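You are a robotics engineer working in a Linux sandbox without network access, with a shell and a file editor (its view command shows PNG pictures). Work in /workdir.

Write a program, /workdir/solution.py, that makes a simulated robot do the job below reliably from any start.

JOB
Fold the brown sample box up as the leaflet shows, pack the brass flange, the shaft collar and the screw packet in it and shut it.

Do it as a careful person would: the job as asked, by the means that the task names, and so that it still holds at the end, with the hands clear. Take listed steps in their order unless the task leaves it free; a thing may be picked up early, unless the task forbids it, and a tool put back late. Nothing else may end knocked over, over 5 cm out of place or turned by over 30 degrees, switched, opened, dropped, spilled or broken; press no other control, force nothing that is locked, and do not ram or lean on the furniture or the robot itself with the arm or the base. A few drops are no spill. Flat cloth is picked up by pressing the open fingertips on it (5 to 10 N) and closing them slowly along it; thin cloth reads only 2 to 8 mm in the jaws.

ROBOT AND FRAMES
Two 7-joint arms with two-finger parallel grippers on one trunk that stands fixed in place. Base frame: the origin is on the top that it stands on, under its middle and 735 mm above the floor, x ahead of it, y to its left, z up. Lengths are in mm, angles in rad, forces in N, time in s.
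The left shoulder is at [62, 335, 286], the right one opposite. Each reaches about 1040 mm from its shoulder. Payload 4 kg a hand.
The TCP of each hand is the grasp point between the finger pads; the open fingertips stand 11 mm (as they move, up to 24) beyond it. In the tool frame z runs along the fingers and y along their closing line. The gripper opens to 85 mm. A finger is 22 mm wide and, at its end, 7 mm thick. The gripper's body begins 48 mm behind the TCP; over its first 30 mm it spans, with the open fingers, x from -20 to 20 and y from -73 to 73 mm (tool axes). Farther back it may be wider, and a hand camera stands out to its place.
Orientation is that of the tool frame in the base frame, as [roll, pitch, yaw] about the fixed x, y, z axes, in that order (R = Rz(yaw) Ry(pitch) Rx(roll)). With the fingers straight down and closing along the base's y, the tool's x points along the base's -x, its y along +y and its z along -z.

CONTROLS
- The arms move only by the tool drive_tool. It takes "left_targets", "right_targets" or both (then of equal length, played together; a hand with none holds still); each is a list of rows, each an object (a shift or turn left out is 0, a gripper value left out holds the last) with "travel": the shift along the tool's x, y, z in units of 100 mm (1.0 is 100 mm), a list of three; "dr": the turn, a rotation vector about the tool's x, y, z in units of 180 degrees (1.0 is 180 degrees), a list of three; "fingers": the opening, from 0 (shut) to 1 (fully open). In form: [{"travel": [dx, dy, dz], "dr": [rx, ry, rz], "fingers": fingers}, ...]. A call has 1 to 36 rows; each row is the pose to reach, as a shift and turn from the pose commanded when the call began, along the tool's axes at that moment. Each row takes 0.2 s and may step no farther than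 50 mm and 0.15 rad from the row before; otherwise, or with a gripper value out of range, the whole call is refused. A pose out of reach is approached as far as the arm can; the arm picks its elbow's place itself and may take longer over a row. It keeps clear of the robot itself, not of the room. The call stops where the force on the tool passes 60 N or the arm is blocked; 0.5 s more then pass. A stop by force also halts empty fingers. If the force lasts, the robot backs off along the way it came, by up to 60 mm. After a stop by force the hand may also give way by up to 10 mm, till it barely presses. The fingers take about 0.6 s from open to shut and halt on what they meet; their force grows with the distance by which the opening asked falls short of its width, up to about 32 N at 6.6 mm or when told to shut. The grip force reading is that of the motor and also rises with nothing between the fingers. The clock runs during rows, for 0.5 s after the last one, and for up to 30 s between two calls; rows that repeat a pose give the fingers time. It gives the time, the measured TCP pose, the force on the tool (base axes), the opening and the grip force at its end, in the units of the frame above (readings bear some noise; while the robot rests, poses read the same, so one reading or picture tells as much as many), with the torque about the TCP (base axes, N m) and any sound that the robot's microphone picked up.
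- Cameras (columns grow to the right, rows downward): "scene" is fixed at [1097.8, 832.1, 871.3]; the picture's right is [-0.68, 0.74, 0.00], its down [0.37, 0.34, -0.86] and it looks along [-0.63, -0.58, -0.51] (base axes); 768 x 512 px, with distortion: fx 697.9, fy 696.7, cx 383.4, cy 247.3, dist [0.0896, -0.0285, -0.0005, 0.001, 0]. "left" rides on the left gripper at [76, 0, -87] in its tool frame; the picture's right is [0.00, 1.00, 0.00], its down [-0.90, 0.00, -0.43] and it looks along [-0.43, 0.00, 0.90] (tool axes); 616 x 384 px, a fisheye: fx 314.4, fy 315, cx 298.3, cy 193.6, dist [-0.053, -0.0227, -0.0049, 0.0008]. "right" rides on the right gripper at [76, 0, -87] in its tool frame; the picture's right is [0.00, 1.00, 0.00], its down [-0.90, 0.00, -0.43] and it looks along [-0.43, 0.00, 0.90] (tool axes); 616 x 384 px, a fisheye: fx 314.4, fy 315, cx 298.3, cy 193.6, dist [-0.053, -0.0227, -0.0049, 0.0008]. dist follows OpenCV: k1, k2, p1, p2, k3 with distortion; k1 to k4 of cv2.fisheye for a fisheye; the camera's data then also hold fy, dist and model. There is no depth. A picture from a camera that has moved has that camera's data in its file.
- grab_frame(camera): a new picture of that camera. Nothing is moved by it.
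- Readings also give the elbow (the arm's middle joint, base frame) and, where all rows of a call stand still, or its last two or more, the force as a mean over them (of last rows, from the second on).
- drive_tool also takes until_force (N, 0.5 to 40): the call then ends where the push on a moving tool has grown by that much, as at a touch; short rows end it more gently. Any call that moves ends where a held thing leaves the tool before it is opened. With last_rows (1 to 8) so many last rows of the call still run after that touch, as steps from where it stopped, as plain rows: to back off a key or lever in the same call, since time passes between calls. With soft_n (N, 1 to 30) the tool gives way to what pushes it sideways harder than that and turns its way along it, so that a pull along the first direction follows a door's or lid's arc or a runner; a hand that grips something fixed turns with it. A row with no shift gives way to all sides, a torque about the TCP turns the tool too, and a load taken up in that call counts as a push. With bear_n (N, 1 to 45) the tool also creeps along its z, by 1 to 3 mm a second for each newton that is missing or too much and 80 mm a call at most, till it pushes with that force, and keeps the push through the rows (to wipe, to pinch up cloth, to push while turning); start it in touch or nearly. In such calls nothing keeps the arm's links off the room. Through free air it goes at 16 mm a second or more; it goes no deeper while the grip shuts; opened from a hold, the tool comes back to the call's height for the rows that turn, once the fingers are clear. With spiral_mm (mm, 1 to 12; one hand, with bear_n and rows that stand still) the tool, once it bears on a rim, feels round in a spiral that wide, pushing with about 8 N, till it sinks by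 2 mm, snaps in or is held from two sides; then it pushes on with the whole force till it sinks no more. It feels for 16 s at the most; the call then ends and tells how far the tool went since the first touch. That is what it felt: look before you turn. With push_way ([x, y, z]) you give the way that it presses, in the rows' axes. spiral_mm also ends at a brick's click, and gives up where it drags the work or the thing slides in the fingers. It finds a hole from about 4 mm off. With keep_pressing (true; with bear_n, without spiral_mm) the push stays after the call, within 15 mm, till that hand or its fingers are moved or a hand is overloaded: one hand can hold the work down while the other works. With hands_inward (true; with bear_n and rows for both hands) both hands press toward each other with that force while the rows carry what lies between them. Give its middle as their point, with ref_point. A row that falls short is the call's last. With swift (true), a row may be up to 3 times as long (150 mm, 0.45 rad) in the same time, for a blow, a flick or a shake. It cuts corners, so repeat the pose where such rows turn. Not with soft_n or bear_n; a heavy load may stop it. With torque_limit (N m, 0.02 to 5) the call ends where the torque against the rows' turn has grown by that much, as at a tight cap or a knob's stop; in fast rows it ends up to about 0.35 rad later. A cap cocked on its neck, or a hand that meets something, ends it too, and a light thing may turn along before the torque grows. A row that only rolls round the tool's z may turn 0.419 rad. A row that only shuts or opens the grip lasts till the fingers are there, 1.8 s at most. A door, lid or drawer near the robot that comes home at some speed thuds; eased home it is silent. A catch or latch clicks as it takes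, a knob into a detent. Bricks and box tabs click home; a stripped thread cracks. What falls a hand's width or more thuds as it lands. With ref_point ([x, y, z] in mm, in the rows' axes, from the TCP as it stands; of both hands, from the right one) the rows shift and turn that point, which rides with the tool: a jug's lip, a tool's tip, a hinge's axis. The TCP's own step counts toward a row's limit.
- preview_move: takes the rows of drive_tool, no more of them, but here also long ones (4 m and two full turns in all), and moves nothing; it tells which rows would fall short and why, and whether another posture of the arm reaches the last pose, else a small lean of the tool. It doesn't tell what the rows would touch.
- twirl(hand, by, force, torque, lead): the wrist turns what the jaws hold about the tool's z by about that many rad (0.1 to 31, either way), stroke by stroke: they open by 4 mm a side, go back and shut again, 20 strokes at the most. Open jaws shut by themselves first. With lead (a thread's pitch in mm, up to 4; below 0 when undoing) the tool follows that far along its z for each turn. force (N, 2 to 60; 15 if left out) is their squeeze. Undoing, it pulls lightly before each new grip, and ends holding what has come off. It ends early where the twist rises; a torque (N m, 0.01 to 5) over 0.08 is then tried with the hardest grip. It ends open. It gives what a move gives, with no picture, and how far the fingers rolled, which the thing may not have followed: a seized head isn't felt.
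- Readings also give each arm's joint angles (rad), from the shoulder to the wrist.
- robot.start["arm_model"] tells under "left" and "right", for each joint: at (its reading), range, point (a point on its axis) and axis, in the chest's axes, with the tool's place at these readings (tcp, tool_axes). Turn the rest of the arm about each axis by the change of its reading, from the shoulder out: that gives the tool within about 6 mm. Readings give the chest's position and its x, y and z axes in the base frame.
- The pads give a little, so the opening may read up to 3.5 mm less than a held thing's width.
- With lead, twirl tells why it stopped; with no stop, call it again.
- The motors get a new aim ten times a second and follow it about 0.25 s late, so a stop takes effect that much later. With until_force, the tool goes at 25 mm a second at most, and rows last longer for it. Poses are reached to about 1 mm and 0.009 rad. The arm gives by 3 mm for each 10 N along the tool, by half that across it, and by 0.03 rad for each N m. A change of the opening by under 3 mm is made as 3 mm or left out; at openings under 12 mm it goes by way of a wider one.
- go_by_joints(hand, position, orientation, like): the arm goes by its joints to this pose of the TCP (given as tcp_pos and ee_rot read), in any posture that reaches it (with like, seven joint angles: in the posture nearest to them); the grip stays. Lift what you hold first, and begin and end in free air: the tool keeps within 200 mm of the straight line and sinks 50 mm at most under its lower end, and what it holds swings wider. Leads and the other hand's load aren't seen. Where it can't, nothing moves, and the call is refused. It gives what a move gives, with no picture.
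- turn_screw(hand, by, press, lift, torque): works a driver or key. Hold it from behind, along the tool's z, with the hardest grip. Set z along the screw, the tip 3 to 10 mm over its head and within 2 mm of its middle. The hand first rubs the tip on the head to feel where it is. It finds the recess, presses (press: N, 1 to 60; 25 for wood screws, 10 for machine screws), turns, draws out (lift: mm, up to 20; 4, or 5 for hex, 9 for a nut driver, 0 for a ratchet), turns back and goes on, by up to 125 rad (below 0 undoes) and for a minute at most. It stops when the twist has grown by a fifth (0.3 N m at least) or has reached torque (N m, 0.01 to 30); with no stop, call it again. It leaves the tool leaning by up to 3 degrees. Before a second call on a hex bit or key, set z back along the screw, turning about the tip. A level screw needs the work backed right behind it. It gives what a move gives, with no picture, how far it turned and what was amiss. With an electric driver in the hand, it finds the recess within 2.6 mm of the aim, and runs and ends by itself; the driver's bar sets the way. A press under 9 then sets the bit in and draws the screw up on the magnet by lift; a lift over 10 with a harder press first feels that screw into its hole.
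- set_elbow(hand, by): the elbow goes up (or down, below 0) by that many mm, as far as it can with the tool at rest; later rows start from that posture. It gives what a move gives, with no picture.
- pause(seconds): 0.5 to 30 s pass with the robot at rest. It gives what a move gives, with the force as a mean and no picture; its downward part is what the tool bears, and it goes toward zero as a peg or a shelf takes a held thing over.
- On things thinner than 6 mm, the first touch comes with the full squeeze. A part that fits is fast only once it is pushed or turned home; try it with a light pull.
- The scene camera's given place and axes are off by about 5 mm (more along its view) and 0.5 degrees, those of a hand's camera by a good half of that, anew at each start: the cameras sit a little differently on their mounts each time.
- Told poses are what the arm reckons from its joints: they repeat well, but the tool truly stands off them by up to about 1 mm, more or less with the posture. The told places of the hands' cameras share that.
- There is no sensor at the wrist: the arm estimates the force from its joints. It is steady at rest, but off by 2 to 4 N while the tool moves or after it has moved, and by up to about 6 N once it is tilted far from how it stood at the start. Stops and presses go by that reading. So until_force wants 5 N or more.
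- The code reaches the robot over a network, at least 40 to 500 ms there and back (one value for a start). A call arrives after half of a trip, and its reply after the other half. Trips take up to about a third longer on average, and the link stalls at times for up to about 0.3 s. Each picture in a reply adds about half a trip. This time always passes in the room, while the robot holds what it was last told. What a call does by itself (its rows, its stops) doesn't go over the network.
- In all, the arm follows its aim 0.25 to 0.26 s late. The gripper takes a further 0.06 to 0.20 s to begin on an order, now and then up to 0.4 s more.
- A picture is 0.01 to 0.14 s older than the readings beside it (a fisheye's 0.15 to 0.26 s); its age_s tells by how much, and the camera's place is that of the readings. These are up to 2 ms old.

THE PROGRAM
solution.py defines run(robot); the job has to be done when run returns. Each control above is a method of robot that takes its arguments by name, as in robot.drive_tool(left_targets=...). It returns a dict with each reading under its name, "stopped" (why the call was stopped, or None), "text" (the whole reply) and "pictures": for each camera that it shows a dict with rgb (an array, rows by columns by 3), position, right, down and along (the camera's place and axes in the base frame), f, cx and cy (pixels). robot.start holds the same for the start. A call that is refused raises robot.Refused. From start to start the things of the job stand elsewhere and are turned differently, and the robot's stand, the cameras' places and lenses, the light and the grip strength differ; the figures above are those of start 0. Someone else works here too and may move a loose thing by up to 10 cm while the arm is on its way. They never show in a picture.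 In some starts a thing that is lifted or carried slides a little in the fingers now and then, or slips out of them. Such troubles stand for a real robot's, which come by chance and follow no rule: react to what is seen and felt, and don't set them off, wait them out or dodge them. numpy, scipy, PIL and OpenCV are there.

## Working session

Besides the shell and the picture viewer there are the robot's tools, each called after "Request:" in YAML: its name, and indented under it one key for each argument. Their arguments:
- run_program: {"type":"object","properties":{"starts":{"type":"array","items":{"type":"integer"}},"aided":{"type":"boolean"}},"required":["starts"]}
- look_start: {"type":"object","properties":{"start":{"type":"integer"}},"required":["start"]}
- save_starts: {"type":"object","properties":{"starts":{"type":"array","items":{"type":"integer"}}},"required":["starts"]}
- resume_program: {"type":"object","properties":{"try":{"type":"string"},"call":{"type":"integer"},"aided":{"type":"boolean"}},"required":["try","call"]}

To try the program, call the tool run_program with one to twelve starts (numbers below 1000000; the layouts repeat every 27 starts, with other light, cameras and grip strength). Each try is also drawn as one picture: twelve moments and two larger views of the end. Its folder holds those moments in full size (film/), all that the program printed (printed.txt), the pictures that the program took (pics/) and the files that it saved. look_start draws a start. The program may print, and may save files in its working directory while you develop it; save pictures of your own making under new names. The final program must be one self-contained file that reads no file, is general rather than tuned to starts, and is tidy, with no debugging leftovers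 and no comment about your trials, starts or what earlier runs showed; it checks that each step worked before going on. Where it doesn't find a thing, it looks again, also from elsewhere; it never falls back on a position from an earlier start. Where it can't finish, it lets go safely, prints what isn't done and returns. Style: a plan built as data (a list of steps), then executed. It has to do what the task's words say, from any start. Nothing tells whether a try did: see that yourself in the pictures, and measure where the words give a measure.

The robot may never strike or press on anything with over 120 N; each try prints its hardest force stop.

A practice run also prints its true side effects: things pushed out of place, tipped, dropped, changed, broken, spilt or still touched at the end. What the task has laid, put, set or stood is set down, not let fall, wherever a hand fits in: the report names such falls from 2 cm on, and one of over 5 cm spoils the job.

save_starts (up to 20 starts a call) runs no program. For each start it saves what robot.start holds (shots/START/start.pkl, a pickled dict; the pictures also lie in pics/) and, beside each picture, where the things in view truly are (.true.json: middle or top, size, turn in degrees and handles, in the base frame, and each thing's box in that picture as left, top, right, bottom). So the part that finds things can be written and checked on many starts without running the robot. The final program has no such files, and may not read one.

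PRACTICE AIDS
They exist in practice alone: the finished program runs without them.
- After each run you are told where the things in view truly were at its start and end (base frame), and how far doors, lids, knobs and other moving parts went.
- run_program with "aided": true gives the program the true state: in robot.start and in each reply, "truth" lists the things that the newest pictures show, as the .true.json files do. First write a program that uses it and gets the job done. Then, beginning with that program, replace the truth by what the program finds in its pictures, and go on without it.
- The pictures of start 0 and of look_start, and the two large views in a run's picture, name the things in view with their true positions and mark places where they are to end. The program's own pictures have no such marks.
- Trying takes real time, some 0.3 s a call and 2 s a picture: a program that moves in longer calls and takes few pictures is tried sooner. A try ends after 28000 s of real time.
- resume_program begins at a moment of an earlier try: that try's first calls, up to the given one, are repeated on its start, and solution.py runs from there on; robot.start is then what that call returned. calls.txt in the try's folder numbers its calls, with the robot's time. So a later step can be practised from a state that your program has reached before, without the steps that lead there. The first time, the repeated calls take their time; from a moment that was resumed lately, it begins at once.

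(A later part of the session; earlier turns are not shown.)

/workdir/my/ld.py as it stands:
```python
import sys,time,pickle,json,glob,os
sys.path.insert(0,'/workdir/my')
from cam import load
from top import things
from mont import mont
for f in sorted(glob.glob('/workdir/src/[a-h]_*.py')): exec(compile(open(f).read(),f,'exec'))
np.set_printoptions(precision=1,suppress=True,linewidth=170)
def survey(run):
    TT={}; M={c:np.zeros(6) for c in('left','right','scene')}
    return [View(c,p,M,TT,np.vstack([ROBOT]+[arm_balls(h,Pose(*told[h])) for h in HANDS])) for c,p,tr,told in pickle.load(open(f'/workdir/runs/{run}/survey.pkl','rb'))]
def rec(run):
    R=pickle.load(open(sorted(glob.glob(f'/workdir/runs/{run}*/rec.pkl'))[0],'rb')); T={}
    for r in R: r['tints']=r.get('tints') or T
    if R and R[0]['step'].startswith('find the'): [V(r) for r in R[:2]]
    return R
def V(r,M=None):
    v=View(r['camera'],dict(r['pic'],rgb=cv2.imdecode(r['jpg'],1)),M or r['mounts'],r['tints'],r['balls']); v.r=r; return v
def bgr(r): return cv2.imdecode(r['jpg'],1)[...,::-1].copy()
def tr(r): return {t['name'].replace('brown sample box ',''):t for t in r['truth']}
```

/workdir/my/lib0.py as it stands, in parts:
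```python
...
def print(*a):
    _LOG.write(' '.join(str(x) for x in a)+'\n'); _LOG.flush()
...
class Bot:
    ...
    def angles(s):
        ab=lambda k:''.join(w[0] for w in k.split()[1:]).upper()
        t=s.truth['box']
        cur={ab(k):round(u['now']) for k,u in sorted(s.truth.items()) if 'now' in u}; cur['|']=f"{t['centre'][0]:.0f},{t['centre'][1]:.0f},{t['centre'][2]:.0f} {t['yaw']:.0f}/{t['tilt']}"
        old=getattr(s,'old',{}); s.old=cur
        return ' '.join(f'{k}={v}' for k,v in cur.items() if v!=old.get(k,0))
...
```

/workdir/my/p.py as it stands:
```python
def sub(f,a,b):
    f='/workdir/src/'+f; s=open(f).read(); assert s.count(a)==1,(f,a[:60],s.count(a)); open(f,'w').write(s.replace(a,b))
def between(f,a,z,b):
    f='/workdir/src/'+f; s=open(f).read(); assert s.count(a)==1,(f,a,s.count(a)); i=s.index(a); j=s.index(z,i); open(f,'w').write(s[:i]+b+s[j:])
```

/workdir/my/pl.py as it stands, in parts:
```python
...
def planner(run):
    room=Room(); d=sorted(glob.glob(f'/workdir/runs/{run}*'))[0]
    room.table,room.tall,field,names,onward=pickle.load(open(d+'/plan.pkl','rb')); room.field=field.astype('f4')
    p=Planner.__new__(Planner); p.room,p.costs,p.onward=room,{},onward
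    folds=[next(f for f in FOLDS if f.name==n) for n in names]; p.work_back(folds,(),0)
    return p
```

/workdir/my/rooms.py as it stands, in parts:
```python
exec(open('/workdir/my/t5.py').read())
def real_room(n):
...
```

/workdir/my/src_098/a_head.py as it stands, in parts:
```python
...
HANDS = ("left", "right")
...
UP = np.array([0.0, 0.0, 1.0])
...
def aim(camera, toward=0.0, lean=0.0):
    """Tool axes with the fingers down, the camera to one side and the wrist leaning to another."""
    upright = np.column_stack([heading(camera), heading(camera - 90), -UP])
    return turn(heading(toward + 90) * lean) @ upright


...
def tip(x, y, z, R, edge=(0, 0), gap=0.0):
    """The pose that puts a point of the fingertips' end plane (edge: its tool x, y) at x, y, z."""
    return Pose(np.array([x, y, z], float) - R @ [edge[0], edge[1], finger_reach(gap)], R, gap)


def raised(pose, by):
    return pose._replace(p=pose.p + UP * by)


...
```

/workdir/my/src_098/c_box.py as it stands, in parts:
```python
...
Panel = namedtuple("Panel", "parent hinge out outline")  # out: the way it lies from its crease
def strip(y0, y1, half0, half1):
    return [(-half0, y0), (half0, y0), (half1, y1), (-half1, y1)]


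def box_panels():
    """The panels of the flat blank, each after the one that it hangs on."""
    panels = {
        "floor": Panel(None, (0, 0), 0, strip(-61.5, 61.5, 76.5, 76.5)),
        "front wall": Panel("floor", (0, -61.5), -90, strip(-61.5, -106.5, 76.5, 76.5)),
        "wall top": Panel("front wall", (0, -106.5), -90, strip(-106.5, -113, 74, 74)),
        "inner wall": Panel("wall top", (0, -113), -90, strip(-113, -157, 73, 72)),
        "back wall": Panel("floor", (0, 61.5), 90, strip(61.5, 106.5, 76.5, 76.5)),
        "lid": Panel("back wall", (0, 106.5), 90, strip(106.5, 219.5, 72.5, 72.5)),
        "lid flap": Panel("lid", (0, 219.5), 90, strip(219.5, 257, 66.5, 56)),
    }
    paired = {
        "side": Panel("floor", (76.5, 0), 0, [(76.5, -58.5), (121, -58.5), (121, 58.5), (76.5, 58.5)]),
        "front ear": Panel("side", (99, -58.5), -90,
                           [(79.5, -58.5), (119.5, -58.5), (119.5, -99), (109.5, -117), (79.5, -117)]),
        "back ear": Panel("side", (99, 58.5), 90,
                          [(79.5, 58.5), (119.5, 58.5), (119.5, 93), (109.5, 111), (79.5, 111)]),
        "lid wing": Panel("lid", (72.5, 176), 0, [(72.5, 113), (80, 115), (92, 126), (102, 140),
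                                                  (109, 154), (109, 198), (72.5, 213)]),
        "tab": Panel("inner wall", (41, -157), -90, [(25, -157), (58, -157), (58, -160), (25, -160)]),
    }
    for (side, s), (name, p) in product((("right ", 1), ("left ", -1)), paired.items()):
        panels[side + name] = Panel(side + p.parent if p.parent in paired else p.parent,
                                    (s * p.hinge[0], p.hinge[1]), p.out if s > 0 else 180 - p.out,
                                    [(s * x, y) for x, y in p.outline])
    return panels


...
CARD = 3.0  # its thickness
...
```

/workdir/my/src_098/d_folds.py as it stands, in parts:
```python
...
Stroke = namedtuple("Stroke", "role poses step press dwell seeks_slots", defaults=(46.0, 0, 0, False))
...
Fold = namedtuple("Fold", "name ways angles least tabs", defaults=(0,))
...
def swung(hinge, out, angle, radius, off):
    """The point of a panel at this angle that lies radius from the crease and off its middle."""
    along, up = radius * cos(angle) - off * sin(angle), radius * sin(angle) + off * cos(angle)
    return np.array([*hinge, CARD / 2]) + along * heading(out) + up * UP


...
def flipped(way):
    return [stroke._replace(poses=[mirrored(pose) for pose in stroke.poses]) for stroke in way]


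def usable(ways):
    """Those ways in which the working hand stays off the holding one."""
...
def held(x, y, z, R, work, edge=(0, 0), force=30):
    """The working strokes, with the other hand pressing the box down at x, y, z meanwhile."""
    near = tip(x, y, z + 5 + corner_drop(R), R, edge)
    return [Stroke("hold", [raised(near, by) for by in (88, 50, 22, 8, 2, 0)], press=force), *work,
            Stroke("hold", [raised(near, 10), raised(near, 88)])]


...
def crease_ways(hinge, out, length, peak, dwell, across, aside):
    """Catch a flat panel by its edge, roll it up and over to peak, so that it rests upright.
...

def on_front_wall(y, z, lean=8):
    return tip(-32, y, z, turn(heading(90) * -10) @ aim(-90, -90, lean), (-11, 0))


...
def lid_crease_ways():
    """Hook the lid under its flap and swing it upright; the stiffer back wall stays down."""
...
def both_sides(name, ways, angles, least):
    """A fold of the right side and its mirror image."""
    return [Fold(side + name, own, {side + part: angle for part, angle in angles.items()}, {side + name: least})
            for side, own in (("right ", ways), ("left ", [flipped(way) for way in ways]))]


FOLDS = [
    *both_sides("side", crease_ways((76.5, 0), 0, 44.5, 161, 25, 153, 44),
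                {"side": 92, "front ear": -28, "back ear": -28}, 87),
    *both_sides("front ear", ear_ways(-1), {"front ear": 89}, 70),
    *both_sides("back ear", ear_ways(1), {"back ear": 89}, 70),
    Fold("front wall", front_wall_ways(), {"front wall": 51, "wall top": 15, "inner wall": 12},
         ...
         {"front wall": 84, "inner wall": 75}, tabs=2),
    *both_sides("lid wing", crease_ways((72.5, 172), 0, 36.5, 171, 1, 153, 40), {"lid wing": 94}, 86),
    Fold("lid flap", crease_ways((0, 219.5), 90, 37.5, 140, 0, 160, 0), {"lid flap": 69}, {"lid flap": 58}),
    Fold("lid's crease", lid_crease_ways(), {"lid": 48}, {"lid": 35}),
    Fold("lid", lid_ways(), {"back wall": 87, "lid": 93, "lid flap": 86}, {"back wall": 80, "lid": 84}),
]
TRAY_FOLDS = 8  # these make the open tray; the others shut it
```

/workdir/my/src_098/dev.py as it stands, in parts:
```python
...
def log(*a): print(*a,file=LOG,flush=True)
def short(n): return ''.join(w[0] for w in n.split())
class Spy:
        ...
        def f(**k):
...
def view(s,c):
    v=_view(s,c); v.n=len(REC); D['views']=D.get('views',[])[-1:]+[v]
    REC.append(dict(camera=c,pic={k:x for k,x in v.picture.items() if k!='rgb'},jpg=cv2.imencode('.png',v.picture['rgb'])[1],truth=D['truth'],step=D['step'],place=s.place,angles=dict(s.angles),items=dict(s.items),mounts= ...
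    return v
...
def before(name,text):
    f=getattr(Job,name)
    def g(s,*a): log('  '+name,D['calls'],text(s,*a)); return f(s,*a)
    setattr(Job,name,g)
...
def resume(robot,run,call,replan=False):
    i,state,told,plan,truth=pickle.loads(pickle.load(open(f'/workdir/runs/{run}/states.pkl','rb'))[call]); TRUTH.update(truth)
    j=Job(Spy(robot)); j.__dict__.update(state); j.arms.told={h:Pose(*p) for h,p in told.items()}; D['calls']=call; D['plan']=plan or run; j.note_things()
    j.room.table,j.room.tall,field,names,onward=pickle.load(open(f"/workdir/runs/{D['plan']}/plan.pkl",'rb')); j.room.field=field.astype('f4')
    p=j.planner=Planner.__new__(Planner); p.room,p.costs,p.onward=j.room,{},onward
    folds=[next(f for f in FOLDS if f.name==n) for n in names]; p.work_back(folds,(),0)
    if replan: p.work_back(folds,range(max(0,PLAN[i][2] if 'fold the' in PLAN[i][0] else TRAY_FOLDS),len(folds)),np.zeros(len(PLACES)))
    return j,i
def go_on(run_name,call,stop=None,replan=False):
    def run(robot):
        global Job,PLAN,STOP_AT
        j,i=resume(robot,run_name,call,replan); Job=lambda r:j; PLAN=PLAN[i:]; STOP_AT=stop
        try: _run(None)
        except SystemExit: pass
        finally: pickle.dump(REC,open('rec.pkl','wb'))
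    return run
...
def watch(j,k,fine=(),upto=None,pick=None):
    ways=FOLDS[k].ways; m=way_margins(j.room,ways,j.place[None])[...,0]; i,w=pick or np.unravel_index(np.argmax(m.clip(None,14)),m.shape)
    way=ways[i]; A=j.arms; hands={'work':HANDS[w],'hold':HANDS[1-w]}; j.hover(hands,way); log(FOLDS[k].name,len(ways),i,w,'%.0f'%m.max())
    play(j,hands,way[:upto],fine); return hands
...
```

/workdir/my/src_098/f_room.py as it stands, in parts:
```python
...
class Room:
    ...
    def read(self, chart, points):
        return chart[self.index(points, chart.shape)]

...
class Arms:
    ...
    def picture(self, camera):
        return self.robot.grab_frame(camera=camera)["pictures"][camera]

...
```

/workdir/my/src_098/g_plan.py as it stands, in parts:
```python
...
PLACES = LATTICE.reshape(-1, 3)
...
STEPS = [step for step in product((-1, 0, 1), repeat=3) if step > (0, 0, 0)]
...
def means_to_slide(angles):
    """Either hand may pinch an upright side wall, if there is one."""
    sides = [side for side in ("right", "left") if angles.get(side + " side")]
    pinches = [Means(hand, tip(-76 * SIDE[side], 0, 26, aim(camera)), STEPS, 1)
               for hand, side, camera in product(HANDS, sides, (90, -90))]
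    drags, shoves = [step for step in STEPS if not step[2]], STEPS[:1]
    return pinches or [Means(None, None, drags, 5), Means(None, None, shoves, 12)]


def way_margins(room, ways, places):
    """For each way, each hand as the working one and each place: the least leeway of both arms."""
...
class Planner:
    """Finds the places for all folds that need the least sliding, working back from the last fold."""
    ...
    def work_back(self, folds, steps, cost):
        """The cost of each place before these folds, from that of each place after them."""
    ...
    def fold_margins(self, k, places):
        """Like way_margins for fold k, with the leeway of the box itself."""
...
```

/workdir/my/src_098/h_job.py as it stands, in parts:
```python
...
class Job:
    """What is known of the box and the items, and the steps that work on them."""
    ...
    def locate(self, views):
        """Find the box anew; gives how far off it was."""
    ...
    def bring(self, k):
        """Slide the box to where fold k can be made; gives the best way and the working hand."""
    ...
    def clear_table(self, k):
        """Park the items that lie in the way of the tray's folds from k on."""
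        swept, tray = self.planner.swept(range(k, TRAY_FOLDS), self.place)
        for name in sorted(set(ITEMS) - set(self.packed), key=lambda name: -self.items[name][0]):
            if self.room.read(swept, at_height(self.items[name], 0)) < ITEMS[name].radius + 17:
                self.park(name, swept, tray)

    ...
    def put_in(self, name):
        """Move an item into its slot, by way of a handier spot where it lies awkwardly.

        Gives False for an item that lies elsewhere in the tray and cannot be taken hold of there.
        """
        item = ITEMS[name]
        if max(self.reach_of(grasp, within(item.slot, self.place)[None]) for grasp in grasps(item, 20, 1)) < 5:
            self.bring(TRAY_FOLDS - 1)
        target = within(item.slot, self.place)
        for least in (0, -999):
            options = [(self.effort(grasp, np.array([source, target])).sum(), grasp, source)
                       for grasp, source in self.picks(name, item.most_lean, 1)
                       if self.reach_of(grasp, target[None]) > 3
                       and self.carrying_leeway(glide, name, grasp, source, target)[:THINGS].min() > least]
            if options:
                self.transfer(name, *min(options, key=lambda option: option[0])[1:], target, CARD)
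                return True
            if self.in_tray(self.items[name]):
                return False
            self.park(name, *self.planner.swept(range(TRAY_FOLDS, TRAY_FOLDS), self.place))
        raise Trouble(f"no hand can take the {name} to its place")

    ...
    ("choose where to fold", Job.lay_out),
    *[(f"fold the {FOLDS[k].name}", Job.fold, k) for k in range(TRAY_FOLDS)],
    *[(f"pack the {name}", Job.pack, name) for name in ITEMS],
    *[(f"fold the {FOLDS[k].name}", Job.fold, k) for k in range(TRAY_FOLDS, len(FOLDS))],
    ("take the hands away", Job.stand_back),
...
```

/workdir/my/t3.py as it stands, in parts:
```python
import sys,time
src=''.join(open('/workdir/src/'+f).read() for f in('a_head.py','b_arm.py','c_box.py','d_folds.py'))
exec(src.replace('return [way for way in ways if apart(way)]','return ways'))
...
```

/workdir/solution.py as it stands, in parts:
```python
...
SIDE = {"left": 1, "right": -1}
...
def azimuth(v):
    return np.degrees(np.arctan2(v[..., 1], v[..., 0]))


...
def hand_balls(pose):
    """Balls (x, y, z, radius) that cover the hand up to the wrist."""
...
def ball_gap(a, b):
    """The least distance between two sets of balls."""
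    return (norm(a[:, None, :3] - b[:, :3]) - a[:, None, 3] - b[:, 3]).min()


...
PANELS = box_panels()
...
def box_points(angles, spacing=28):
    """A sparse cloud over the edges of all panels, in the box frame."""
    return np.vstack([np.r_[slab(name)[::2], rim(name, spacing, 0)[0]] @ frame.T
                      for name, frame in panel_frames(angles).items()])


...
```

```bash
cd /workdir; cat my/p.py; cat > /tmp/e.py <<'EOF'
import sys; sys.path.insert(0,'/workdir/my')
from p import *
sub('c_box.py','''    """The panels of the flat blank, each after the one that it hangs on."""
    panels = {
        "floor": Panel(None, (0, 0), 0, strip(-61.5, 61.5, 76.5, 76.5)),''','''    """The panels of the flat blank, each after the one that it hangs on.

    Floor and back wall share a crease; either may lie on the table, and the other's angle is taken from that.
    """
    panels = {
        "floor": Panel(None, (0, 61.5), -90, strip(-61.5, 61.5, 76.5, 76.5)),''')
sub('c_box.py','''Panel("floor", (0, 61.5), 90,''','''Panel(None, (0, 61.5), 90,''')
sub('d_folds.py','''def on_front_wall(''','''def back_wall_ways():
    """Hold the lid down and push the tray up square to the back wall; the box stays lying on its lid."""
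    ways = []
    for camera, holder_camera in product((-90, 0, 180), (0, 90, 180)):
        R = aim(camera)

        def at(angle, radius=123):
            return tip(*swung((0, 61.5), -90, angle, radius, 30), R, (R.T @ (0, 1, 0))[:2] * (11, 7))

        work = [Stroke("work", [raised(at(0, 135), 70), at(0, 135), at(0, 127), at(0)]),
                Stroke("work", [at(a) for a in range(3, 91, 3)], dwell=15),
                Stroke("work", [at(a) for a in range(85, 34, -5)] + [raised(at(35), 45)])]
        ways.append(held(0, 142, CARD, aim(holder_camera, 90, 17), work, force=38))
    return usable(ways)


def righting_ways():
    """Pinch a side wall and lower the tray onto its floor, while the other hand looks on."""
    ways = []
    for camera, other_camera in product((90, -90), (90, -90, 180)):
        def at(angle, gap, by=0):
            return tip(*swung((76, 61.5), -90, angle, 60, 32) + UP * (by - 10), aim(camera), gap=gap)

        ways.append([Stroke("hold", [tip(-80, 0, 170, aim(other_camera))]),
                     Stroke("work", [at(50, 36, by) for by in (90, 40, 15, 0)] + [at(50, 0)] * 4),
                     Stroke("work", [at(a, 0) for a in range(45, -4, -3)]),
                     Stroke("work", [at(0, 26)] * 3 + [at(0, 26, 90)])])
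    return ways + [flipped(way) for way in ways]


def on_front_wall(''')
sub('d_folds.py','''    *both_sides("lid wing"''','''    Fold("back wall", back_wall_ways(), {"floor": 50}, {"floor": 35}),
    *both_sides("lid wing"''')
sub('d_folds.py','''    Fold("lid's crease", lid_crease_ways(), {"lid": 48}, {"lid": 35}),
''','''    Fold("tray down", righting_ways(), {"back wall": 50, "floor": 0}, {"back wall": 35}),
''')
sub('dev.py',"for n in names]; p.work_back(folds,(),0)","for n in names[:8]]+FOLDS[8:]; p.work_back(folds,(),0)")
EOF
python /tmp/e.py; cat my/rooms.py | head -30; cat my/mock.py | head -60; for n in 159 160 162 165 168 161 163; do echo $n; grep -E "^fold the|slide|^pack" runs/098_start$n/log.txt | awk '/inner wall/{f=1} f' | cut -c1-70 | sed 's/\[call.*//' | tr '\n' ';'; echo; done
```

```text
def sub(f,a,b):
    f='/workdir/src/'+f; s=open(f).read(); assert s.count(a)==1,(f,a[:60],s.count(a)); open(f,'w').write(s.replace(a,b))
def between(f,a,z,b):
    f='/workdir/src/'+f; s=open(f).read(); assert s.count(a)==1,(f,a,s.count(a)); i=s.index(a); j=s.index(z,i); open(f,'w').write(s[:i]+b+s[j:])
exec(open('/workdir/my/t5.py').read())
def real_room(n):
    f=f'/tmp/room{n}.pkl'
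    if os.path.exists(f):
        r=Room(); r.__dict__.update(pickle.load(open(f,'rb'))); return r
    for d in sorted(glob.glob('/workdir/runs/0[789]*_start*/rec.pkl'))[::-1]:
        run=d.split('/')[-2]
        if int(run.split('start')[1])%27!=n or not open(d.replace('rec.pkl','log.txt')).read().startswith('unfold'): continue
        R=rec(run)
        if len(R)<7 or R[6]['place'] is None: continue
        room=Room(); room.learn([V(r) for r in R[:6]],R[6]['place']); pickle.dump(room.__dict__,open(f,'wb')); return room
    print('(fake)',end=''); return fake_room(n)
import sys; ARGS=sys.argv[1:]; sys.argv=sys.argv[:1]
exec(open('/workdir/my/t5.py').read())
def real_room(n):
    for d in sorted(glob.glob('/workdir/runs/0[789]*_start*/rec.pkl'))[::-1]:
        run=d.split('/')[-2]
        if int(run.split('start')[1])%27!=n or not open(d.replace('rec.pkl','log.txt')).read().startswith('unfold'): continue
        R=rec(run)
        if len(R)<7 or R[6]['place'] is None: continue
        room=Room(); room.learn([V(r) for r in R[:6]],R[6]['place']); return room
    print('(fake)',end=''); return fake_room(n)
class Mock:
    class Refused(Exception): pass
    def __init__(s,n):
        s.start=pickle.load(open(f'/workdir/shots/{n}/start.pkl','rb')); s.r=dict(s.start); s.calls=s.rows=s.pics=0; s.width=None; s.high=0
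    def out(s): s.calls+=1; return dict(s.r,text='heard: click',stopped=None)
    def drive_tool(s,**k):
        for h in HANDS:
            if h+'_targets' in k:
                R=Rotation.from_euler('xyz',s.r[h+'_ee_rot']).as_matrix(); p=np.array(s.r[h+'_tcp_pos']); t=k[h+'_targets'][-1]; s.rows+=len(k[h+'_targets'])
                p=p+R@np.array(t['travel'])*100; R=R@turn(np.array(t['dr'])*180)
                s.r[h+'_tcp_pos']=p; s.r[h+'_ee_rot']=Rotation.from_matrix(R).as_euler('xyz'); s.r[h+'_opening']=max(t['fingers']*85,s.width or 0)
                w=wrist_of(Pose(p,R,0)); s.r[h+'_elbow']=w-FOREARM*forearm_of(h,w)[0]; s.r[h+'_joint angles']=[0,.3,0,1,0,1,0]; s.high=max(s.high,s.job.arms.told[h].p[2]*0+tip_of(Pose(p,R,s.width or 0))[2] if len(s.job.arms.load[h]) else 0)
        return s.out()
    def pause(s,**k): return s.out()
    set_elbow=pause
class MJ(Job):
    def view(s,c): s.arms.robot.pics+=1
    def survey(s):
        s.overview(0); T=things(s.n); b=T['brown sample box']; s.place=np.array([*b['centre'][:2],b['yaw']]); r=real_room(s.n); s.room.__dict__.update(r.__dict__)
        for n in ITEMS: s.items[n]=np.array([*T[n]['centre'][:2],T[n]['yaw']-90 if 'packet' in n else 0])
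        s.note_things()
    def box_is_gone(s,*h):
        if len(h)>1: print('@',*[tip_of(s.arms.told[k]._replace(gap=40)).astype(int) for k in HANDS if len(s.arms.load[k])],end='',sep='')
    def calibrate(s): s.look_round(1); s.look_round(0)
    def lay_out(s):
        f=f'/tmp/plan{s.n}.pkl'
        if os.path.exists(f): s.planner=pickle.load(open(f,'rb')); s.planner.room=s.room
        else:
            Job.lay_out(s); s.planner.room=None; pickle.dump(s.planner,open(f,'wb')); s.planner.room=s.room
    def locate(s,v): s.angles={**s.angles,**s.bending[1]}; s.bending={},{}; s.note_things(); return 0
    def find(s,n,v=()):
        if s.tg is not None and s.tg[1]: s.items[n]=s.tg[0]
        if s.tg is not None: s.tg[1]=True
        s.note_things(); return s.items[n]
    def transfer(s,n,g,a,b,fl=0):
        print(f' <{n[6:9]} {g.hand[0]} lean{np.degrees(np.arccos(-g.pose.R[2,2])):.0f} {b[:2].astype(int) if not fl else "box"}>',end=''); s.arms.robot.width=g.width; s.tg=[b,False]
        try: Job.transfer(s,n,g,a,b,fl)
        finally: s.arms.robot.width=None; s.tg=None
    def slide(s,sl): print(' slide',sl.places[-1].astype(int),end=''); Job.slide(s,sl)
    def drag(s,w): print(' drag',w.astype(int),end=''); return Job.drag(s,w)
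    def shove(s,w): print(' shove',int(w),end=''); return Job.shove(s,w)
_route=Arms.route
def route(s,h,a,g,*x,**k):
    t=time.time(); r=_route(s,h,a,g,*x,**k); g=g[0]
    if r and time.time()-t>1.5: print(' (%.0fs)'%(time.time()-t),end='')
    def d(p): return f'{tip_of(p).astype(int)} b{bearing_of(h,p):.0f} r{norm((wrist_of(p)-SHOULDER[h])[:2]):.0f} roll{roll_of(h,p):.0f} lean{np.degrees(np.arccos(-p.R[2,2])):.0f}'
    if r is None and os.environ.get('V'): print('\n   FAIL',h,'load',len(s.load[h]),d(a),s.leeway(h,[a]).astype(int),'->',d(g),s.leeway(h,[g]).astype(int),'direct',s.leeway(h,glide(h,a,g)).astype(int),'top',s.leeway(h,over_the_top(h,a,g)).astype(int),[int(s.leeway(h,[p])[1]) for p in over_the_top(h,a,g)],'other',tip_of(s.told[OTHER[h]]).astype(int),'%.1fs'%(time.time()-t))
    if r and len(s.load[h]): s.robot.high=max(s.robot.high,max(tip_of(p._replace(gap=40))[2] for p in r))
    return r
Arms.route=route
159
fold the inner wall ;pack the brass flange ;pack the brass flange ;pack the shaft collar ;pack the screw packet ;fold the right lid wing ;fold the left lid wing ;fold the lid flap ;  slide 389 right 76 n=11 -> [ 260. -160.    0.];fold the lid's crease ;fold the lid ;
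160
fold the inner wall ;pack the brass flange ;pack the shaft collar ;pack the screw packet ;fold the right lid wing ;fold the left lid wing ;fold the lid flap ;  slide 358 right -76 n=10 -> [ 240.  160. -180.];fold the lid's crease ;fold the lid ;
162
fold the inner wall ;pack the brass flange ;pack the shaft collar ;pack the screw packet ;fold the right lid wing ;fold the left lid wing ;fold the lid flap ;  slide 410 left 76 n=8 -> [ 120. -100.  -60.];fold the lid's crease ;fold the lid ;
165
fold the inner wall ;pack the brass flange ;pack the shaft collar ;pack the screw packet ;fold the right lid wing ;fold the left lid wing ;  slide 328 right -76 n=11 -> [ 240.  160. -180.];fold the lid flap ;fold the lid's crease ;fold the lid ;
168
fold the inner wall ;pack the brass flange ;pack the brass flange ;pack the shaft collar ;pack the screw packet ;fold the right lid wing ;fold the left lid wing ;fold the lid flap ;  slide 356 right 76 n=11 -> [ 240. -160.    0.];fold the lid's crease ;fold the lid ;
161
fold the inner wall ;pack the brass flange ;pack the shaft collar ;pack the screw packet ;fold the right lid wing ;fold the left lid wing ;fold the lid flap ;  slide 352 right 76 n=17 -> [ 280.  180. -180.];fold the lid's crease ;fold the lid ;
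163
fold the inner wall ;pack the brass flange ;pack the shaft collar ;pack the screw packet ;fold the right lid wing ;fold the left lid wing ;  slide 338 right -76 n=12 -> [ 240.  160. -180.];fold the lid flap ;fold the lid's crease ;fold the lid ;
```

```bash
cd /workdir; cat > src/x6.py <<'EOF'

def tr(): return ' '.join(f"{short(n)}={t['now']:.0f}" for n,t in TRUTH.items() if 'now' in t and short(n) in ('bw','l','lf','llw','rlw'))+' box '+str(np.array(TRUTH['brown sample box']['centre']))
@saving
def run(robot):
    j,i=resume(robot,'098_start162',287)
    for k in range(8,14):
        m=way_margins(j.room,FOLDS[k].ways,j.place[None])[...,0]; log(FOLDS[k].name,m.max(1).round())
    h=watch(j,8,fine=())
    j.bending=j.planner.before[8],FOLDS[8].angles
    j.locate([j.view(x) for x in HANDS]); log({short(n):int(a) for n,a in j.angles.items()},tr())
    j.arms.picture('scene')
EOF
sh my/mk.sh "dev.py x6.py"; python -c "import solution as s; print([(f.name,len(f.ways)) for f in s.FOLDS])"
```

```text
[('right side', 9), ('left side', 9), ('right front ear', 10), ('left front ear', 10), ('right back ear', 10), ('left back ear', 10), ('front wall', 6), ('inner wall', 4), ('back wall', 9), ('right lid wing', 9), ('left lid wing', 9), ('lid flap', 9), ('tray down', 12), ('lid', 2)]
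```

Request:
resume_program:
  try: "098_start162"
  call: 287
  aided: true

```text
start 162: the program crashed; ended at 669 s after 0 calls; force stops 0; side effects: none; picture: runs/103_start162/film.png
truly, at the start (base frame, mm): brown sample box middle [169.0, -12.0, 2.0], turned 122.0 degrees; brass flange middle [93.0, -225.0, 9.0], turned 13.0 degrees; brown sample box inside top [168.0, -13.0, 3.0], turned 122.0 degrees; shaft collar middle [222.0, -222.0, 9.0], turned 97.0 degrees; screw packet middle [59.0, 241.0, 9.0], turned -3.0 degrees; brown sample box inner wall middle [284.0, 59.0, 2.0], turned to -0.0 degrees (shut 90.0, open 0.0); brown sample box left front ear middle [295.0, -51.0, 2.0], turned to -0.0 degrees (shut 90.0, open 0.0); brown sample box wall top middle [263.0, 46.0, 2.0], turned to -0.0 degrees (shut 90.0, open 0.0); brown sample box left side middle [222.0, -97.0, 2.0], turned to -0.0 degrees (shut 90.0, open 0.0); brown sample box front wall middle [241.0, 32.0, 2.0], turned to -0.0 degrees (shut 90.0, open 0.0); brown sample box left back ear middle [150.0, -141.0, 2.0], turned to 0.0 degrees (shut 90.0, open 0.0)
truly, at the end (base frame, mm): brown sample box middle [220.0, 19.0, 2.0], turned 11.0 degrees; brass flange middle [228.0, -321.0, 9.0], turned -32.0 degrees; brown sample box inside top [220.0, 21.0, 3.0], turned 11.0 degrees; shaft collar middle [222.0, -222.0, 9.0], turned 97.0 degrees; screw packet middle [250.0, 501.0, 9.0], turned -150.0 degrees; brown sample box left front ear middle [184.0, -47.0, 23.0], turned to 89.6 degrees (shut 90.0, open 0.0); brown sample box wall top middle [231.0, -39.0, 46.0], turned to 93.4 degrees (shut 90.0, open 0.0); brown sample box front wall middle [231.0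, -42.0, 24.0], turned to 89.4 degrees (shut 90.0, open 0.0); brown sample box inner wall middle [230.0, -35.0, 24.0], turned to 85.7 degrees (shut 90.0, open 0.0); brown sample box left side middle [145.0, 5.0, 24.0], turned to 91.6 degrees (shut 90.0, open 0.0); brown sample box right front ear middle [277.0, -30.0, 23.0], turned to 89.6 degrees (shut 90.0, open 0.0); brown sample box right side middle [295.0, 33.0, 24.0], turned to 91.1 degrees (shut 90.0, open 0.0); brown sample box left back ear middle [160.0, 68.0, 23.0], turned to 87.2 degrees (shut 90.0, open 0.0); brown sample box right back ear middle [259.0, 87.0, 23.0], turned to 87.3 degrees (shut 90.0, open 0.0); brown sample box back wall middle [205.0, 102.0, 2.0], turned to -0.0 degrees (shut 90.0, open 0.0); brown sample box left lid wing middle [103.0, 166.0, 2.0], turned to 0.2 degrees (shut 90.0, open 0.0)
truly, parts that move: brown sample box inner wall turns from 90 (shut) to 0 (open) degrees: -0 at the start, -0.6 to 128.4 on the way, 85.7 at the end; brown sample box left front ear turns from 90 (shut) to 0 (open) degrees: -0 at the start, -62.8 to 166 on the way, 89.6 at the end; brown sample box wall top turns from 90 (shut) to 0 (open) degrees: -0 at the start, -0 to 95.8 on the way, 93.4 at the end; brown sample box left side turns from 90 (shut) to 0 (open) degrees: -0 at the start, -0 to 155.7 on the way, 91.6 at the end; brown sample box front wall turns from 90 (shut) to 0 (open) degrees: -0 at the start, -0.1 to 90.8 on the way, 89.4 at the end; brown sample box left back ear turns from 90 (shut) to 0 (open) degrees: 0 at the start, -62.8 to 165.2 on the way, 87.2 at the end; brown sample box right front ear turns from 90 (shut) to 0 (open) degrees: -0 at the start, -56.3 to 165.5 on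 the way, 89.6 at the end; brown sample box right side turns from 90 (shut) to 0 (open) degrees: -0 at the start, -0 to 153.8 on the way, 91.1 at the end
Traceback (most recent call last):
  File "solution.py", line 2104, in run
    try: f(robot)
         ~^^^^^^^
  File "solution.py", line 2127, in run
    m=way_margins(j.room,FOLDS[k].ways,j.place[None])[...,0]; log(FOLDS[k].name,m.max(1).round())
      ~~~~~~~~~~~^^^^^^^^^^^^^^^^^^^^^^^^^^^^^^^^^^^^
  File "solution.py", line 1280, in way_margins
    + [room.read(room.table, placed(borne, places)).min(1) - 8], 0)
                             ~~~~~~^^^^^^^^^^^^^^^
  File "solution.py", line 73, in placed
    return np.c_[points, np.ones(len(points))] @ axes
           ~~~~~~~~~~~~~~~~~~~~~~~~~~~~~~~~~~~~^~~~~~
ValueError: matmul: Input operand 1 has a mismatch in its core dimension 0, with gufunc signature (n?,k),(k,m?)->(n?,m?) (size 4 is different from 2)
```

```bash
cd /workdir; python - <<'EOF'
import sys; sys.path.insert(0,'/workdir/my')
from p import *
sub('d_folds.py','''for a in range(45, -4, -3)]),''','''for a in range(45, -4, -3)], dwell=1),''')
EOF
sh my/mk.sh "dev.py x6.py"
```

```text
(no output)
```

Request:
resume_program:
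  try: "098_start162"
  call: 287
  aided: true

```text
start 162: the program crashed; ended at 703 s after 11 calls; force stops 0; side effects: none; picture: runs/104_start162/film.png
truly, at the start (base frame, mm): brown sample box middle [169.0, -12.0, 2.0], turned 122.0 degrees; brass flange middle [93.0, -225.0, 9.0], turned 13.0 degrees; brown sample box inside top [168.0, -13.0, 3.0], turned 122.0 degrees; shaft collar middle [222.0, -222.0, 9.0], turned 97.0 degrees; screw packet middle [59.0, 241.0, 9.0], turned -3.0 degrees; brown sample box inner wall middle [284.0, 59.0, 2.0], turned to -0.0 degrees (shut 90.0, open 0.0); brown sample box left front ear middle [295.0, -51.0, 2.0], turned to -0.0 degrees (shut 90.0, open 0.0); brown sample box wall top middle [263.0, 46.0, 2.0], turned to -0.0 degrees (shut 90.0, open 0.0); brown sample box left side middle [222.0, -97.0, 2.0], turned to -0.0 degrees (shut 90.0, open 0.0); brown sample box front wall middle [241.0, 32.0, 2.0], turned to -0.0 degrees (shut 90.0, open 0.0); brown sample box left back ear middle [150.0, -141.0, 2.0], turned to 0.0 degrees (shut 90.0, open 0.0)
truly, at the end (base frame, mm): brown sample box middle [220.0, 19.0, 2.0], turned 11.0 degrees; brass flange middle [228.0, -321.0, 9.0], turned -32.0 degrees; brown sample box inside top [220.0, 21.0, 3.0], turned 11.0 degrees; shaft collar middle [222.0, -222.0, 9.0], turned 97.0 degrees; screw packet middle [250.0, 501.0, 9.0], turned -150.0 degrees; brown sample box wall top middle [231.0, -39.0, 46.0], turned to 93.4 degrees (shut 90.0, open 0.0); brown sample box front wall middle [231.0, -42.0, 24.0], turned to 89.4 degrees (shut 90.0, open 0.0); brown sample box inner wall middle [230.0, -35.0, 24.0], turned to 85.7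 degrees (shut 90.0, open 0.0); brown sample box right back ear middle [259.0, 87.0, 23.0], turned to 87.3 degrees (shut 90.0, open 0.0); brown sample box back wall middle [205.0, 102.0, 2.0], turned to -0.0 degrees (shut 90.0, open 0.0); brown sample box lid middle [190.0, 179.0, 2.0], turned to 0.1 degrees (shut 90.0, open 0.0); brown sample box left back ear middle [160.0, 68.0, 23.0], turned to 87.2 degrees (shut 90.0, open 0.0); brown sample box right lid wing middle [277.0, 198.0, 2.0], turned to 0.4 degrees (shut 90.0, open 0.0); brown sample box left side middle [145.0, 5.0, 24.0], turned to 91.6 degrees (shut 90.0, open 0.0); brown sample box right side middle [295.0, 33.0, 24.0], turned to 91.1 degrees (shut 90.0, open 0.0); brown sample box left lid wing middle [103.0, 166.0, 2.0], turned to 0.2 degrees (shut 90.0, open 0.0)
truly, parts that move: brown sample box inner wall turns from 90 (shut) to 0 (open) degrees: -0 at the start, -0 to 85.7 on the way, 85.7 at the end; brown sample box left front ear turns from 90 (shut) to 0 (open) degrees: -0 at the start, -0 to -0 on the way, -0 at the end; brown sample box wall top turns from 90 (shut) to 0 (open) degrees: -0 at the start, -0 to 93.4 on the way, 93.4 at the end; brown sample box left side turns from 90 (shut) to 0 (open) degrees: -0 at the start, -0 to 91.6 on the way, 91.6 at the end; brown sample box front wall turns from 90 (shut) to 0 (open) degrees: -0 at the start, -0 to 89.4 on the way, 89.4 at the end; brown sample box left back ear turns from 90 (shut) to 0 (open) degrees: 0 at the start, 0 to 87.2 on the way, 87.2 at the end; brown sample box right side turns from 90 (shut) to 0 (open) degrees: 91.1 at the start, 91.1 to 91.1 on the way, 91.1 at the end; brown sample box right back ear turns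 from 90 (shut) to 0 (open) degrees: 87.3 at the start, 87.3 to 87.3 on the way, 87.3 at the end
Traceback (most recent call last):
  File "solution.py", line 2104, in run
    try: f(robot)
         ~^^^^^^^
  File "solution.py", line 2128, in run
    h=watch(j,8,fine=())
  File "solution.py", line 2087, in watch
    way=ways[i]; A=j.arms; hands={'work':HANDS[w],'hold':HANDS[1-w]}; j.hover(hands,way); log(FOLDS[k].name,len(ways),i,w,'%.0f'%m.max())
                                                                      ~~~~~~~^^^^^^^^^^^
  File "solution.py", line 1860, in hover
    raise Trouble("the hands are in each other's way")
<run_path>.Trouble: the hands are in each other's way
```

```bash
cd /workdir; cat runs/104_start162/log.txt | cut -c1-200; ls runs/104_start162/pics | tail -4
```

```text
back wall [-105. -105. -105. -105. -105. -105. -105. -105. -105.]
right lid wing [-66. -37. -17. -36.  25.  38. -64. -64. -64.]
left lid wing [ -0.  14.  14.  20.  23.  23. -29. -25. -25.]
lid flap [-108. -108. -106.  -60.  -60.  -60.  -48.  -48.  -48.]
tray down [ 3. -1.  3.  7. -1.  7.  3.  7.  7.  7.  7.  7.]
lid [-26. -55.]
  mine sync 288 left [-0.3 -1.9  0.4] 0.3
   SHORT 291 left hand out of reach, approached as far as the arm can: row 19 (row 19: joint 4 at its end (1 is at the shoulder); short by 8.0 mm and 0.157 rad)
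  mine sync 291 left [ 18. -22.   4.] 15.4
   SHORT 295 left hand out of reach, approached as far as the arm can: row 2 (row 2: joint 4, 7 at its end (1 is at the shoulder); short by 4.0 mm and 0.087 rad)
   JOINTS 295 left [-0.49, 0.46, -1.4, 2.53, 0.72, 0.41, -3.06]
  mine sync 295 left [ 24.1 -24.1   3.8] 10.6
327_right.json
327_right.png
```

```bash
cd /workdir; cat my/t5.py | head -20; cat > my/feas.py <<'EOF'
import sys; A=sys.argv[1:]; sys.argv=sys.argv[:1]
exec(open('/workdir/my/rooms.py').read())
ks=[int(x) for x in A[0].split(',')]
for n in map(int,A[1:]):
    room=real_room(n); p=Planner.__new__(Planner); p.room,p.costs,p.onward=room,{},{}; p.work_back(FOLDS,(),0)
    print('layout',n)
    for k in ks:
        M=p.fold_margins(k,PLACES); m=M.max((0,1)); o=np.argsort(-m)[:200:45]
        print(f'  {FOLDS[k].name:15s} n>10:{(m>10).sum():4d} max {m.max():.0f} ways',(M.max(1)>10).sum(1),[(*PLACES[i].astype(int).tolist(),int(m[i])) for i in o[:4]])
EOF
python my/feas.py 7,8,9,10,11,12,13 0 12
```

```text
exec(open('/workdir/my/ld.py').read())
def fake_room(s,edge=None):
    T=things(s); r=Room(); X,Y=r.cells[...,0],r.cells[...,1]; B=T['brown sample box']['yaw']<0
    table=(X<(500 if B else edge or 310))&(X>(-120 if B else -260))&(Y>-600)&(Y<(400 if B else 560))
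    tall=np.zeros_like(table)
    if B:
        L=T.get('leaflet',{'centre':[400,-350],'yaw':-90}); q=(r.cells-[*L['centre'][:2],0])@turn(UP*L['yaw']); tall=(abs(q[...,0])<210)&(abs(q[...,1])<97)
    else: tall=(X<-70)&(Y>160)&(Y<580)
    r.table=-distance_to(table); r.tall=distance_to(tall)
    r.field=np.minimum(r.field,np.maximum(r.tall[...,None].astype('f4'),r.heights-TALLEST)); r.tall=np.minimum(r.tall,FARTHEST-X)
    return r
def show(P,place):
    for k,f in enumerate(P.folds):
        for sl in P.slides(k,place):
            place=sl.places[-1]; print(' [',sl.hand,len(sl.places),place.astype(int),end=']')
        m=P.fold_margins(k,place[None]); print('',''.join(w[0] for w in f.name.split()),'%.0f'%m.max(),end=';')
    print()
if __name__=='__main__':
  for s in map(int,sys.argv[1:]):
    t=time.time(); r=fake_room(s); b=things(s)["brown sample box"]; place=np.array([*b["centre"][:2],b["yaw"]]); P=Planner(r,FOLDS,place)
layout 0
  inner wall      n>10: 168 max 45 ways [42 62 54 65] [(220, 20, 20, 45), (200, 40, 30, 26), (240, -60, 150, 19), (180, 20, 150, 14)]
  back wall       n>10: 342 max 37 ways [ 97 127 125 120 204 146 130 204 130] [(200, 0, -30, 37), (240, -80, 100, 23), (200, -180, -150, 19), (180, 0, -130, 17)]
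  right lid wing  n>10: 675 max 52 ways [216 244 205 297 327 295 131  98 127] [(200, -20, 0, 52), (200, -80, 0, 40), (180, -40, 170, 35), (220, -180, 0, 32)]
  left lid wing   n>10: 637 max 52 ways [210 221 187 289 286 269 128  93 120] [(200, 20, -180, 52), (220, 60, 170, 38), (100, 140, -140, 32), (180, -20, 160, 31)]
  lid flap        n>10:1242 max 60 ways [489 487 259 347 588 223 571 321 196] [(140, 60, -40, 59), (200, -40, -20, 49), (200, -20, -30, 45), (180, -80, -20, 41)]
  tray down       n>10: 912 max 48 ways [254 316 346 340 192 374 254 316 348 340 192 376] [(180, 80, -150, 47), (180, 40, 10, 37), (180, -40, -70, 33), (180, 60, -120, 30)]
  lid             n>10:  61 max 30 ways [12 49] [(140, -120, -110, 29), (160, -100, -110, 12), (240, -160, 160, 9), (80, -100, -50, 4)]
layout 12
  inner wall      n>10: 320 max 54 ways [ 51 115  60 147] [(260, 0, 170, 54), (280, 0, 0, 32), (320, -20, -10, 27), (320, -20, 0, 24)]
  back wall       n>10:1313 max 59 ways [443 439 454 548 788 566 667 781 435] [(320, 80, -180, 58), (320, 120, -180, 49), (220, 0, -30, 45), (240, 140, -40, 41)]
  right lid wing  n>10:1607 max 64 ways [650 494 557 650 712 549 373 187 297] [(140, -160, -40, 64), (320, -160, 30, 53), (160, -180, -30, 49), (120, -140, -40, 45)]
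  left lid wing   n>10:1615 max 64 ways [675 531 606 690 709 535 378 188 317] [(140, 160, -140, 64), (160, 120, -120, 53), (180, 140, -130, 49), (300, 40, 140, 46)]
  lid flap        n>10:1834 max 65 ways [838 840 492 530 937 397 677 372 358] [(220, -20, -30, 65), (220, 80, -20, 57), (260, -60, -20, 52), (220, 100, -140, 49)]
  tray down       n>10:2447 max 56 ways [ 910 1001 1097 1167  980 1220  869  988 1070 1117  958 1190] [(240, 20, 30, 56), (300, 20, 40, 55), (300, 20, 160, 54), (240, -40, 160, 53)]
  lid             n>10: 217 max 41 ways [142  75] [(300, 180, -180, 41), (280, -100, 20, 22), (140, 140, -60, 17), (260, 160, 20, 13)]
```

```bash
cd /workdir; cat > /tmp/e.py <<'EOF'
import sys; sys.path.insert(0,'/workdir/my')
from p import *
between('d_folds.py','def righting_ways','def on_front_wall','''def off_the_tray(ways):
    """Those ways in which both hands stay off the tray while the box lies on its lid."""
    angles = {name: 90 for name in PANELS if name.split()[-1] in ("side", "ear", "wall", "top")}
    points = np.vstack([box_points({**angles, "back wall": 0, "floor": tilt}, 10) for tilt in (42, 56)])
    tray = np.c_[points, np.zeros(len(points))][points[:, 2] > 10]
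    return [way for way in ways
            if all(ball_gap(hand_balls(pose), tray) > 4 for stroke in way for pose in stroke.poses)]


def on_side_wall(x, tilt, camera, gap=0.0):
    """The fingers astride the middle of the side wall at x, with the floor at this tilt."""
    return tip(*swung((x, 61.5), -90, tilt, 61.5, 34.5) - 10 * UP, aim(camera), gap=gap)


def righting_ways():
    """Pinch a side wall and lower the tray onto its floor, while the other hand looks on."""
    ways = []
    for camera, other_camera in product((90, -90), (90, -90, 180)):
        def at(tilt, gap, by=0):
            return raised(on_side_wall(76, tilt, camera, gap), by)

        ways.append([Stroke("hold", [tip(-90, 20, 170, aim(other_camera))]),
                     Stroke("work", [at(50, 36, by) for by in (90, 40, 15, 0)] + [at(50, 0)] * 4),
                     Stroke("work", [at(tilt, 0) for tilt in range(45, -4, -3)], dwell=1),
                     Stroke("work", [at(0, 26)] * 3 + [at(0, 26, 90)])])
    return ways + [flipped(way) for way in ways]


''')
sub('d_folds.py','''crease_ways((72.5, 172), 0, 36.5, 171, 1, 153, 40), {"lid wing": 94}, 86),
    Fold("lid flap", crease_ways((0, 219.5), 90, 37.5, 140, 0, 160, 0), {"lid flap": 69}, {"lid flap": 58}),''',
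'''off_the_tray(crease_ways((72.5, 172), 0, 36.5, 171, 1, 153, 40)),
                {"lid wing": 94}, 86),
    Fold("lid flap", off_the_tray(crease_ways((0, 219.5), 90, 37.5, 140, 0, 160, 0)),
         {"lid flap": 69}, {"lid flap": 58}),''')
sub('d_folds.py','TRAY_FOLDS = 8  # these make the open tray; the others shut it','''HANDY, LAST = 7, len(FOLDS) - 1  # a fold for which the tray lies handy for packing; the one that shuts it''')
sub('g_plan.py','tip(-76 * SIDE[side], 0, 26, aim(camera)), STEPS, 1)','on_side_wall(-76 * SIDE[side], angles.get("floor", 0), camera), STEPS, 1)')
sub('h_job.py','''of the tray's folds from k on."""
        swept, tray = self.planner.swept(range(k, TRAY_FOLDS), self.place)''','''of the folds from k on."""
        swept, tray = self.planner.swept(range(k, LAST), self.place)''')
sub('h_job.py','self.bring(TRAY_FOLDS - 1)','self.bring(HANDY)')
sub('h_job.py','range(TRAY_FOLDS, TRAY_FOLDS)','range(LAST, LAST)')
sub('h_job.py','for k in range(TRAY_FOLDS)]','for k in range(LAST)]')
sub('h_job.py','''    *[(f"fold the {FOLDS[k].name}", Job.fold, k) for k in range(TRAY_FOLDS, len(FOLDS))],''','''    ("shut the lid", Job.fold, LAST),''')
sub('dev.py',"else TRAY_FOLDS)","else LAST)")
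EOF
python /tmp/e.py; cat > src/x6.py <<'EOF'

run=go_on('098_start162',287,stop='shut the lid',replan=True)
EOF
sh my/mk.sh "dev.py x6.py"; python - <<'EOF'
import solution as s, numpy as np
for f in s.FOLDS[8:12]:
    print(f.name,len(f.ways),[(int(round(s.azimuth(w[0].poses[0].R[:,0]))),w[0].poses[0].R[:2,2].round(1).tolist()) for w in f.ways])
EOF
python my/feas.py 9,11,12 0
```

```text
back wall 9 [(0, [-0.0, -0.3]), (90, [-0.0, -0.3]), (180, [-0.0, -0.3]), (0, [-0.0, -0.3]), (90, [-0.0, -0.3]), (180, [-0.0, -0.3]), (0, [-0.0, -0.3]), (90, [-0.0, -0.3]), (180, [-0.0, -0.3])]
right lid wing 7 [(90, [0.3, -0.0]), (180, [0.3, -0.0]), (90, [0.3, 0.2]), (176, [0.3, 0.2]), (90, [0.3, -0.2]), (-90, [0.3, -0.2]), (-176, [0.3, -0.2])]
left lid wing 7 [(90, [-0.3, -0.0]), (0, [-0.3, -0.0]), (90, [-0.3, 0.2]), (4, [-0.3, 0.2]), (90, [-0.3, -0.2]), (-90, [-0.3, -0.2]), (-4, [-0.3, -0.2])]
lid flap 6 [(180, [0.0, 0.3]), (0, [0.0, 0.3]), (180, [-0.2, 0.3]), (0, [-0.2, 0.3]), (180, [0.2, 0.3]), (0, [0.2, 0.3])]
layout 0
  right lid wing  n>10: 626 max 52 ways [216 205 297 295 131  98 127] [(200, -20, 0, 52), (200, -40, 20, 40), (140, -120, -20, 33), (220, 40, 0, 31)]
  lid flap        n>10:1186 max 60 ways [489 487 347 588 571 321] [(140, -60, -140, 59), (200, -40, -20, 49), (200, -100, -30, 45), (160, 120, -130, 41)]
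  tray down       n>10: 841 max 52 ways [240 335 359 318 176 351 240 335 359 318 176 351] [(180, 80, -160, 51), (180, 20, -170, 37), (180, -120, -20, 34), (200, -20, 0, 32)]
```

Request:
resume_program:
  try: "098_start162"
  call: 287
  aided: true

```text
start 162: the program ran to its end; ended at 1067 s after 202 calls; force stops 0; side effects: none; picture: runs/105_start162/film.png
truly, at the start (base frame, mm): brown sample box middle [169.0, -12.0, 2.0], turned 122.0 degrees; brass flange middle [93.0, -225.0, 9.0], turned 13.0 degrees; brown sample box inside top [168.0, -13.0, 3.0], turned 122.0 degrees; shaft collar middle [222.0, -222.0, 9.0], turned 97.0 degrees; screw packet middle [59.0, 241.0, 9.0], turned -3.0 degrees; brown sample box inner wall middle [284.0, 59.0, 2.0], turned to -0.0 degrees (shut 90.0, open 0.0); brown sample box left front ear middle [295.0, -51.0, 2.0], turned to -0.0 degrees (shut 90.0, open 0.0); brown sample box wall top middle [263.0, 46.0, 2.0], turned to -0.0 degrees (shut 90.0, open 0.0); brown sample box left side middle [222.0, -97.0, 2.0], turned to -0.0 degrees (shut 90.0, open 0.0); brown sample box front wall middle [241.0, 32.0, 2.0], turned to -0.0 degrees (shut 90.0, open 0.0); brown sample box left back ear middle [150.0, -141.0, 2.0], turned to 0.0 degrees (shut 90.0, open 0.0)
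truly, at the end (base frame, mm): brown sample box middle [135.0, -88.0, 2.0], turned -31.0 degrees; brass flange middle [105.0, -52.0, 12.0], turned -33.0 degrees; brown sample box inside top [135.0, -86.0, 3.0], turned -31.0 degrees; shaft collar middle [179.0, -94.0, 12.0], turned -54.0 degrees; screw packet middle [124.0, -108.0, 12.0], turned 149.0 degrees; brown sample box wall top middle [104.0, -138.0, 46.0], turned to 92.7 degrees (shut 90.0, open 0.0); brown sample box inner wall middle [106.0, -135.0, 24.0], turned to 86.4 degrees (shut 90.0, open 0.0); brown sample box front wall middle [103.0, -141.0, 24.0], turned to 89.4 degrees (shut 90.0, open 0.0); brown sample box right side middle [200.0, -127.0, 24.0], turned to 91.0 degrees (shut 90.0, open 0.0); brown sample box left side middle [69.0, -49.0, 24.0], turned to 91.5 degrees (shut 90.0, open 0.0); brown sample box right back ear middle [209.0, -63.0, 23.0], turned to 87.2 degrees (shut 90.0, open 0.0); brown sample box left back ear middle [122.0, -11.0, 23.0], turned to 87.8 degrees (shut 90.0, open 0.0); brown sample box back wall middle [175.0, -21.0, 17.0], turned to 42.7 degrees (shut 90.0, open 0.0); brown sample box lid middle [205.0, 29.0, 70.0], turned to -0.1 degrees (shut 90.0, open 0.0); brown sample box right lid wing middle [262.0, -16.0, 84.0], turned to 90.6 degrees (shut 90.0, open 0.0); brown sample box left lid wing middle [138.0, 58.0, 84.0], turned to 90.0 degrees (shut 90.0, open 0.0)
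truly, parts that move: brown sample box inner wall turns from 90 (shut) to 0 (open) degrees: -0 at the start, -0 to 86.4 on the way, 86.4 at the end; brown sample box left front ear turns from 90 (shut) to 0 (open) degrees: -0 at the start, -0 to -0 on the way, -0 at the end; brown sample box wall top turns from 90 (shut) to 0 (open) degrees: -0 at the start, -0 to 93.4 on the way, 92.7 at the end; brown sample box left side turns from 90 (shut) to 0 (open) degrees: -0 at the start, -0 to 91.6 on the way, 91.5 at the end; brown sample box front wall turns from 90 (shut) to 0 (open) degrees: -0 at the start, -0 to 90.6 on the way, 89.4 at the end; brown sample box left back ear turns from 90 (shut) to 0 (open) degrees: 0 at the start, 0 to 89.7 on the way, 87.8 at the end; brown sample box right side turns from 90 (shut) to 0 (open) degrees: 91.1 at the start, 91 to 91.1 on the way, 91 at the end; brown sample box right back ear turns from 90 (shut) to 0 (open) degrees: 87.3 at the start, 86.9 to 89.7 on the way, 87.2 at the end
```

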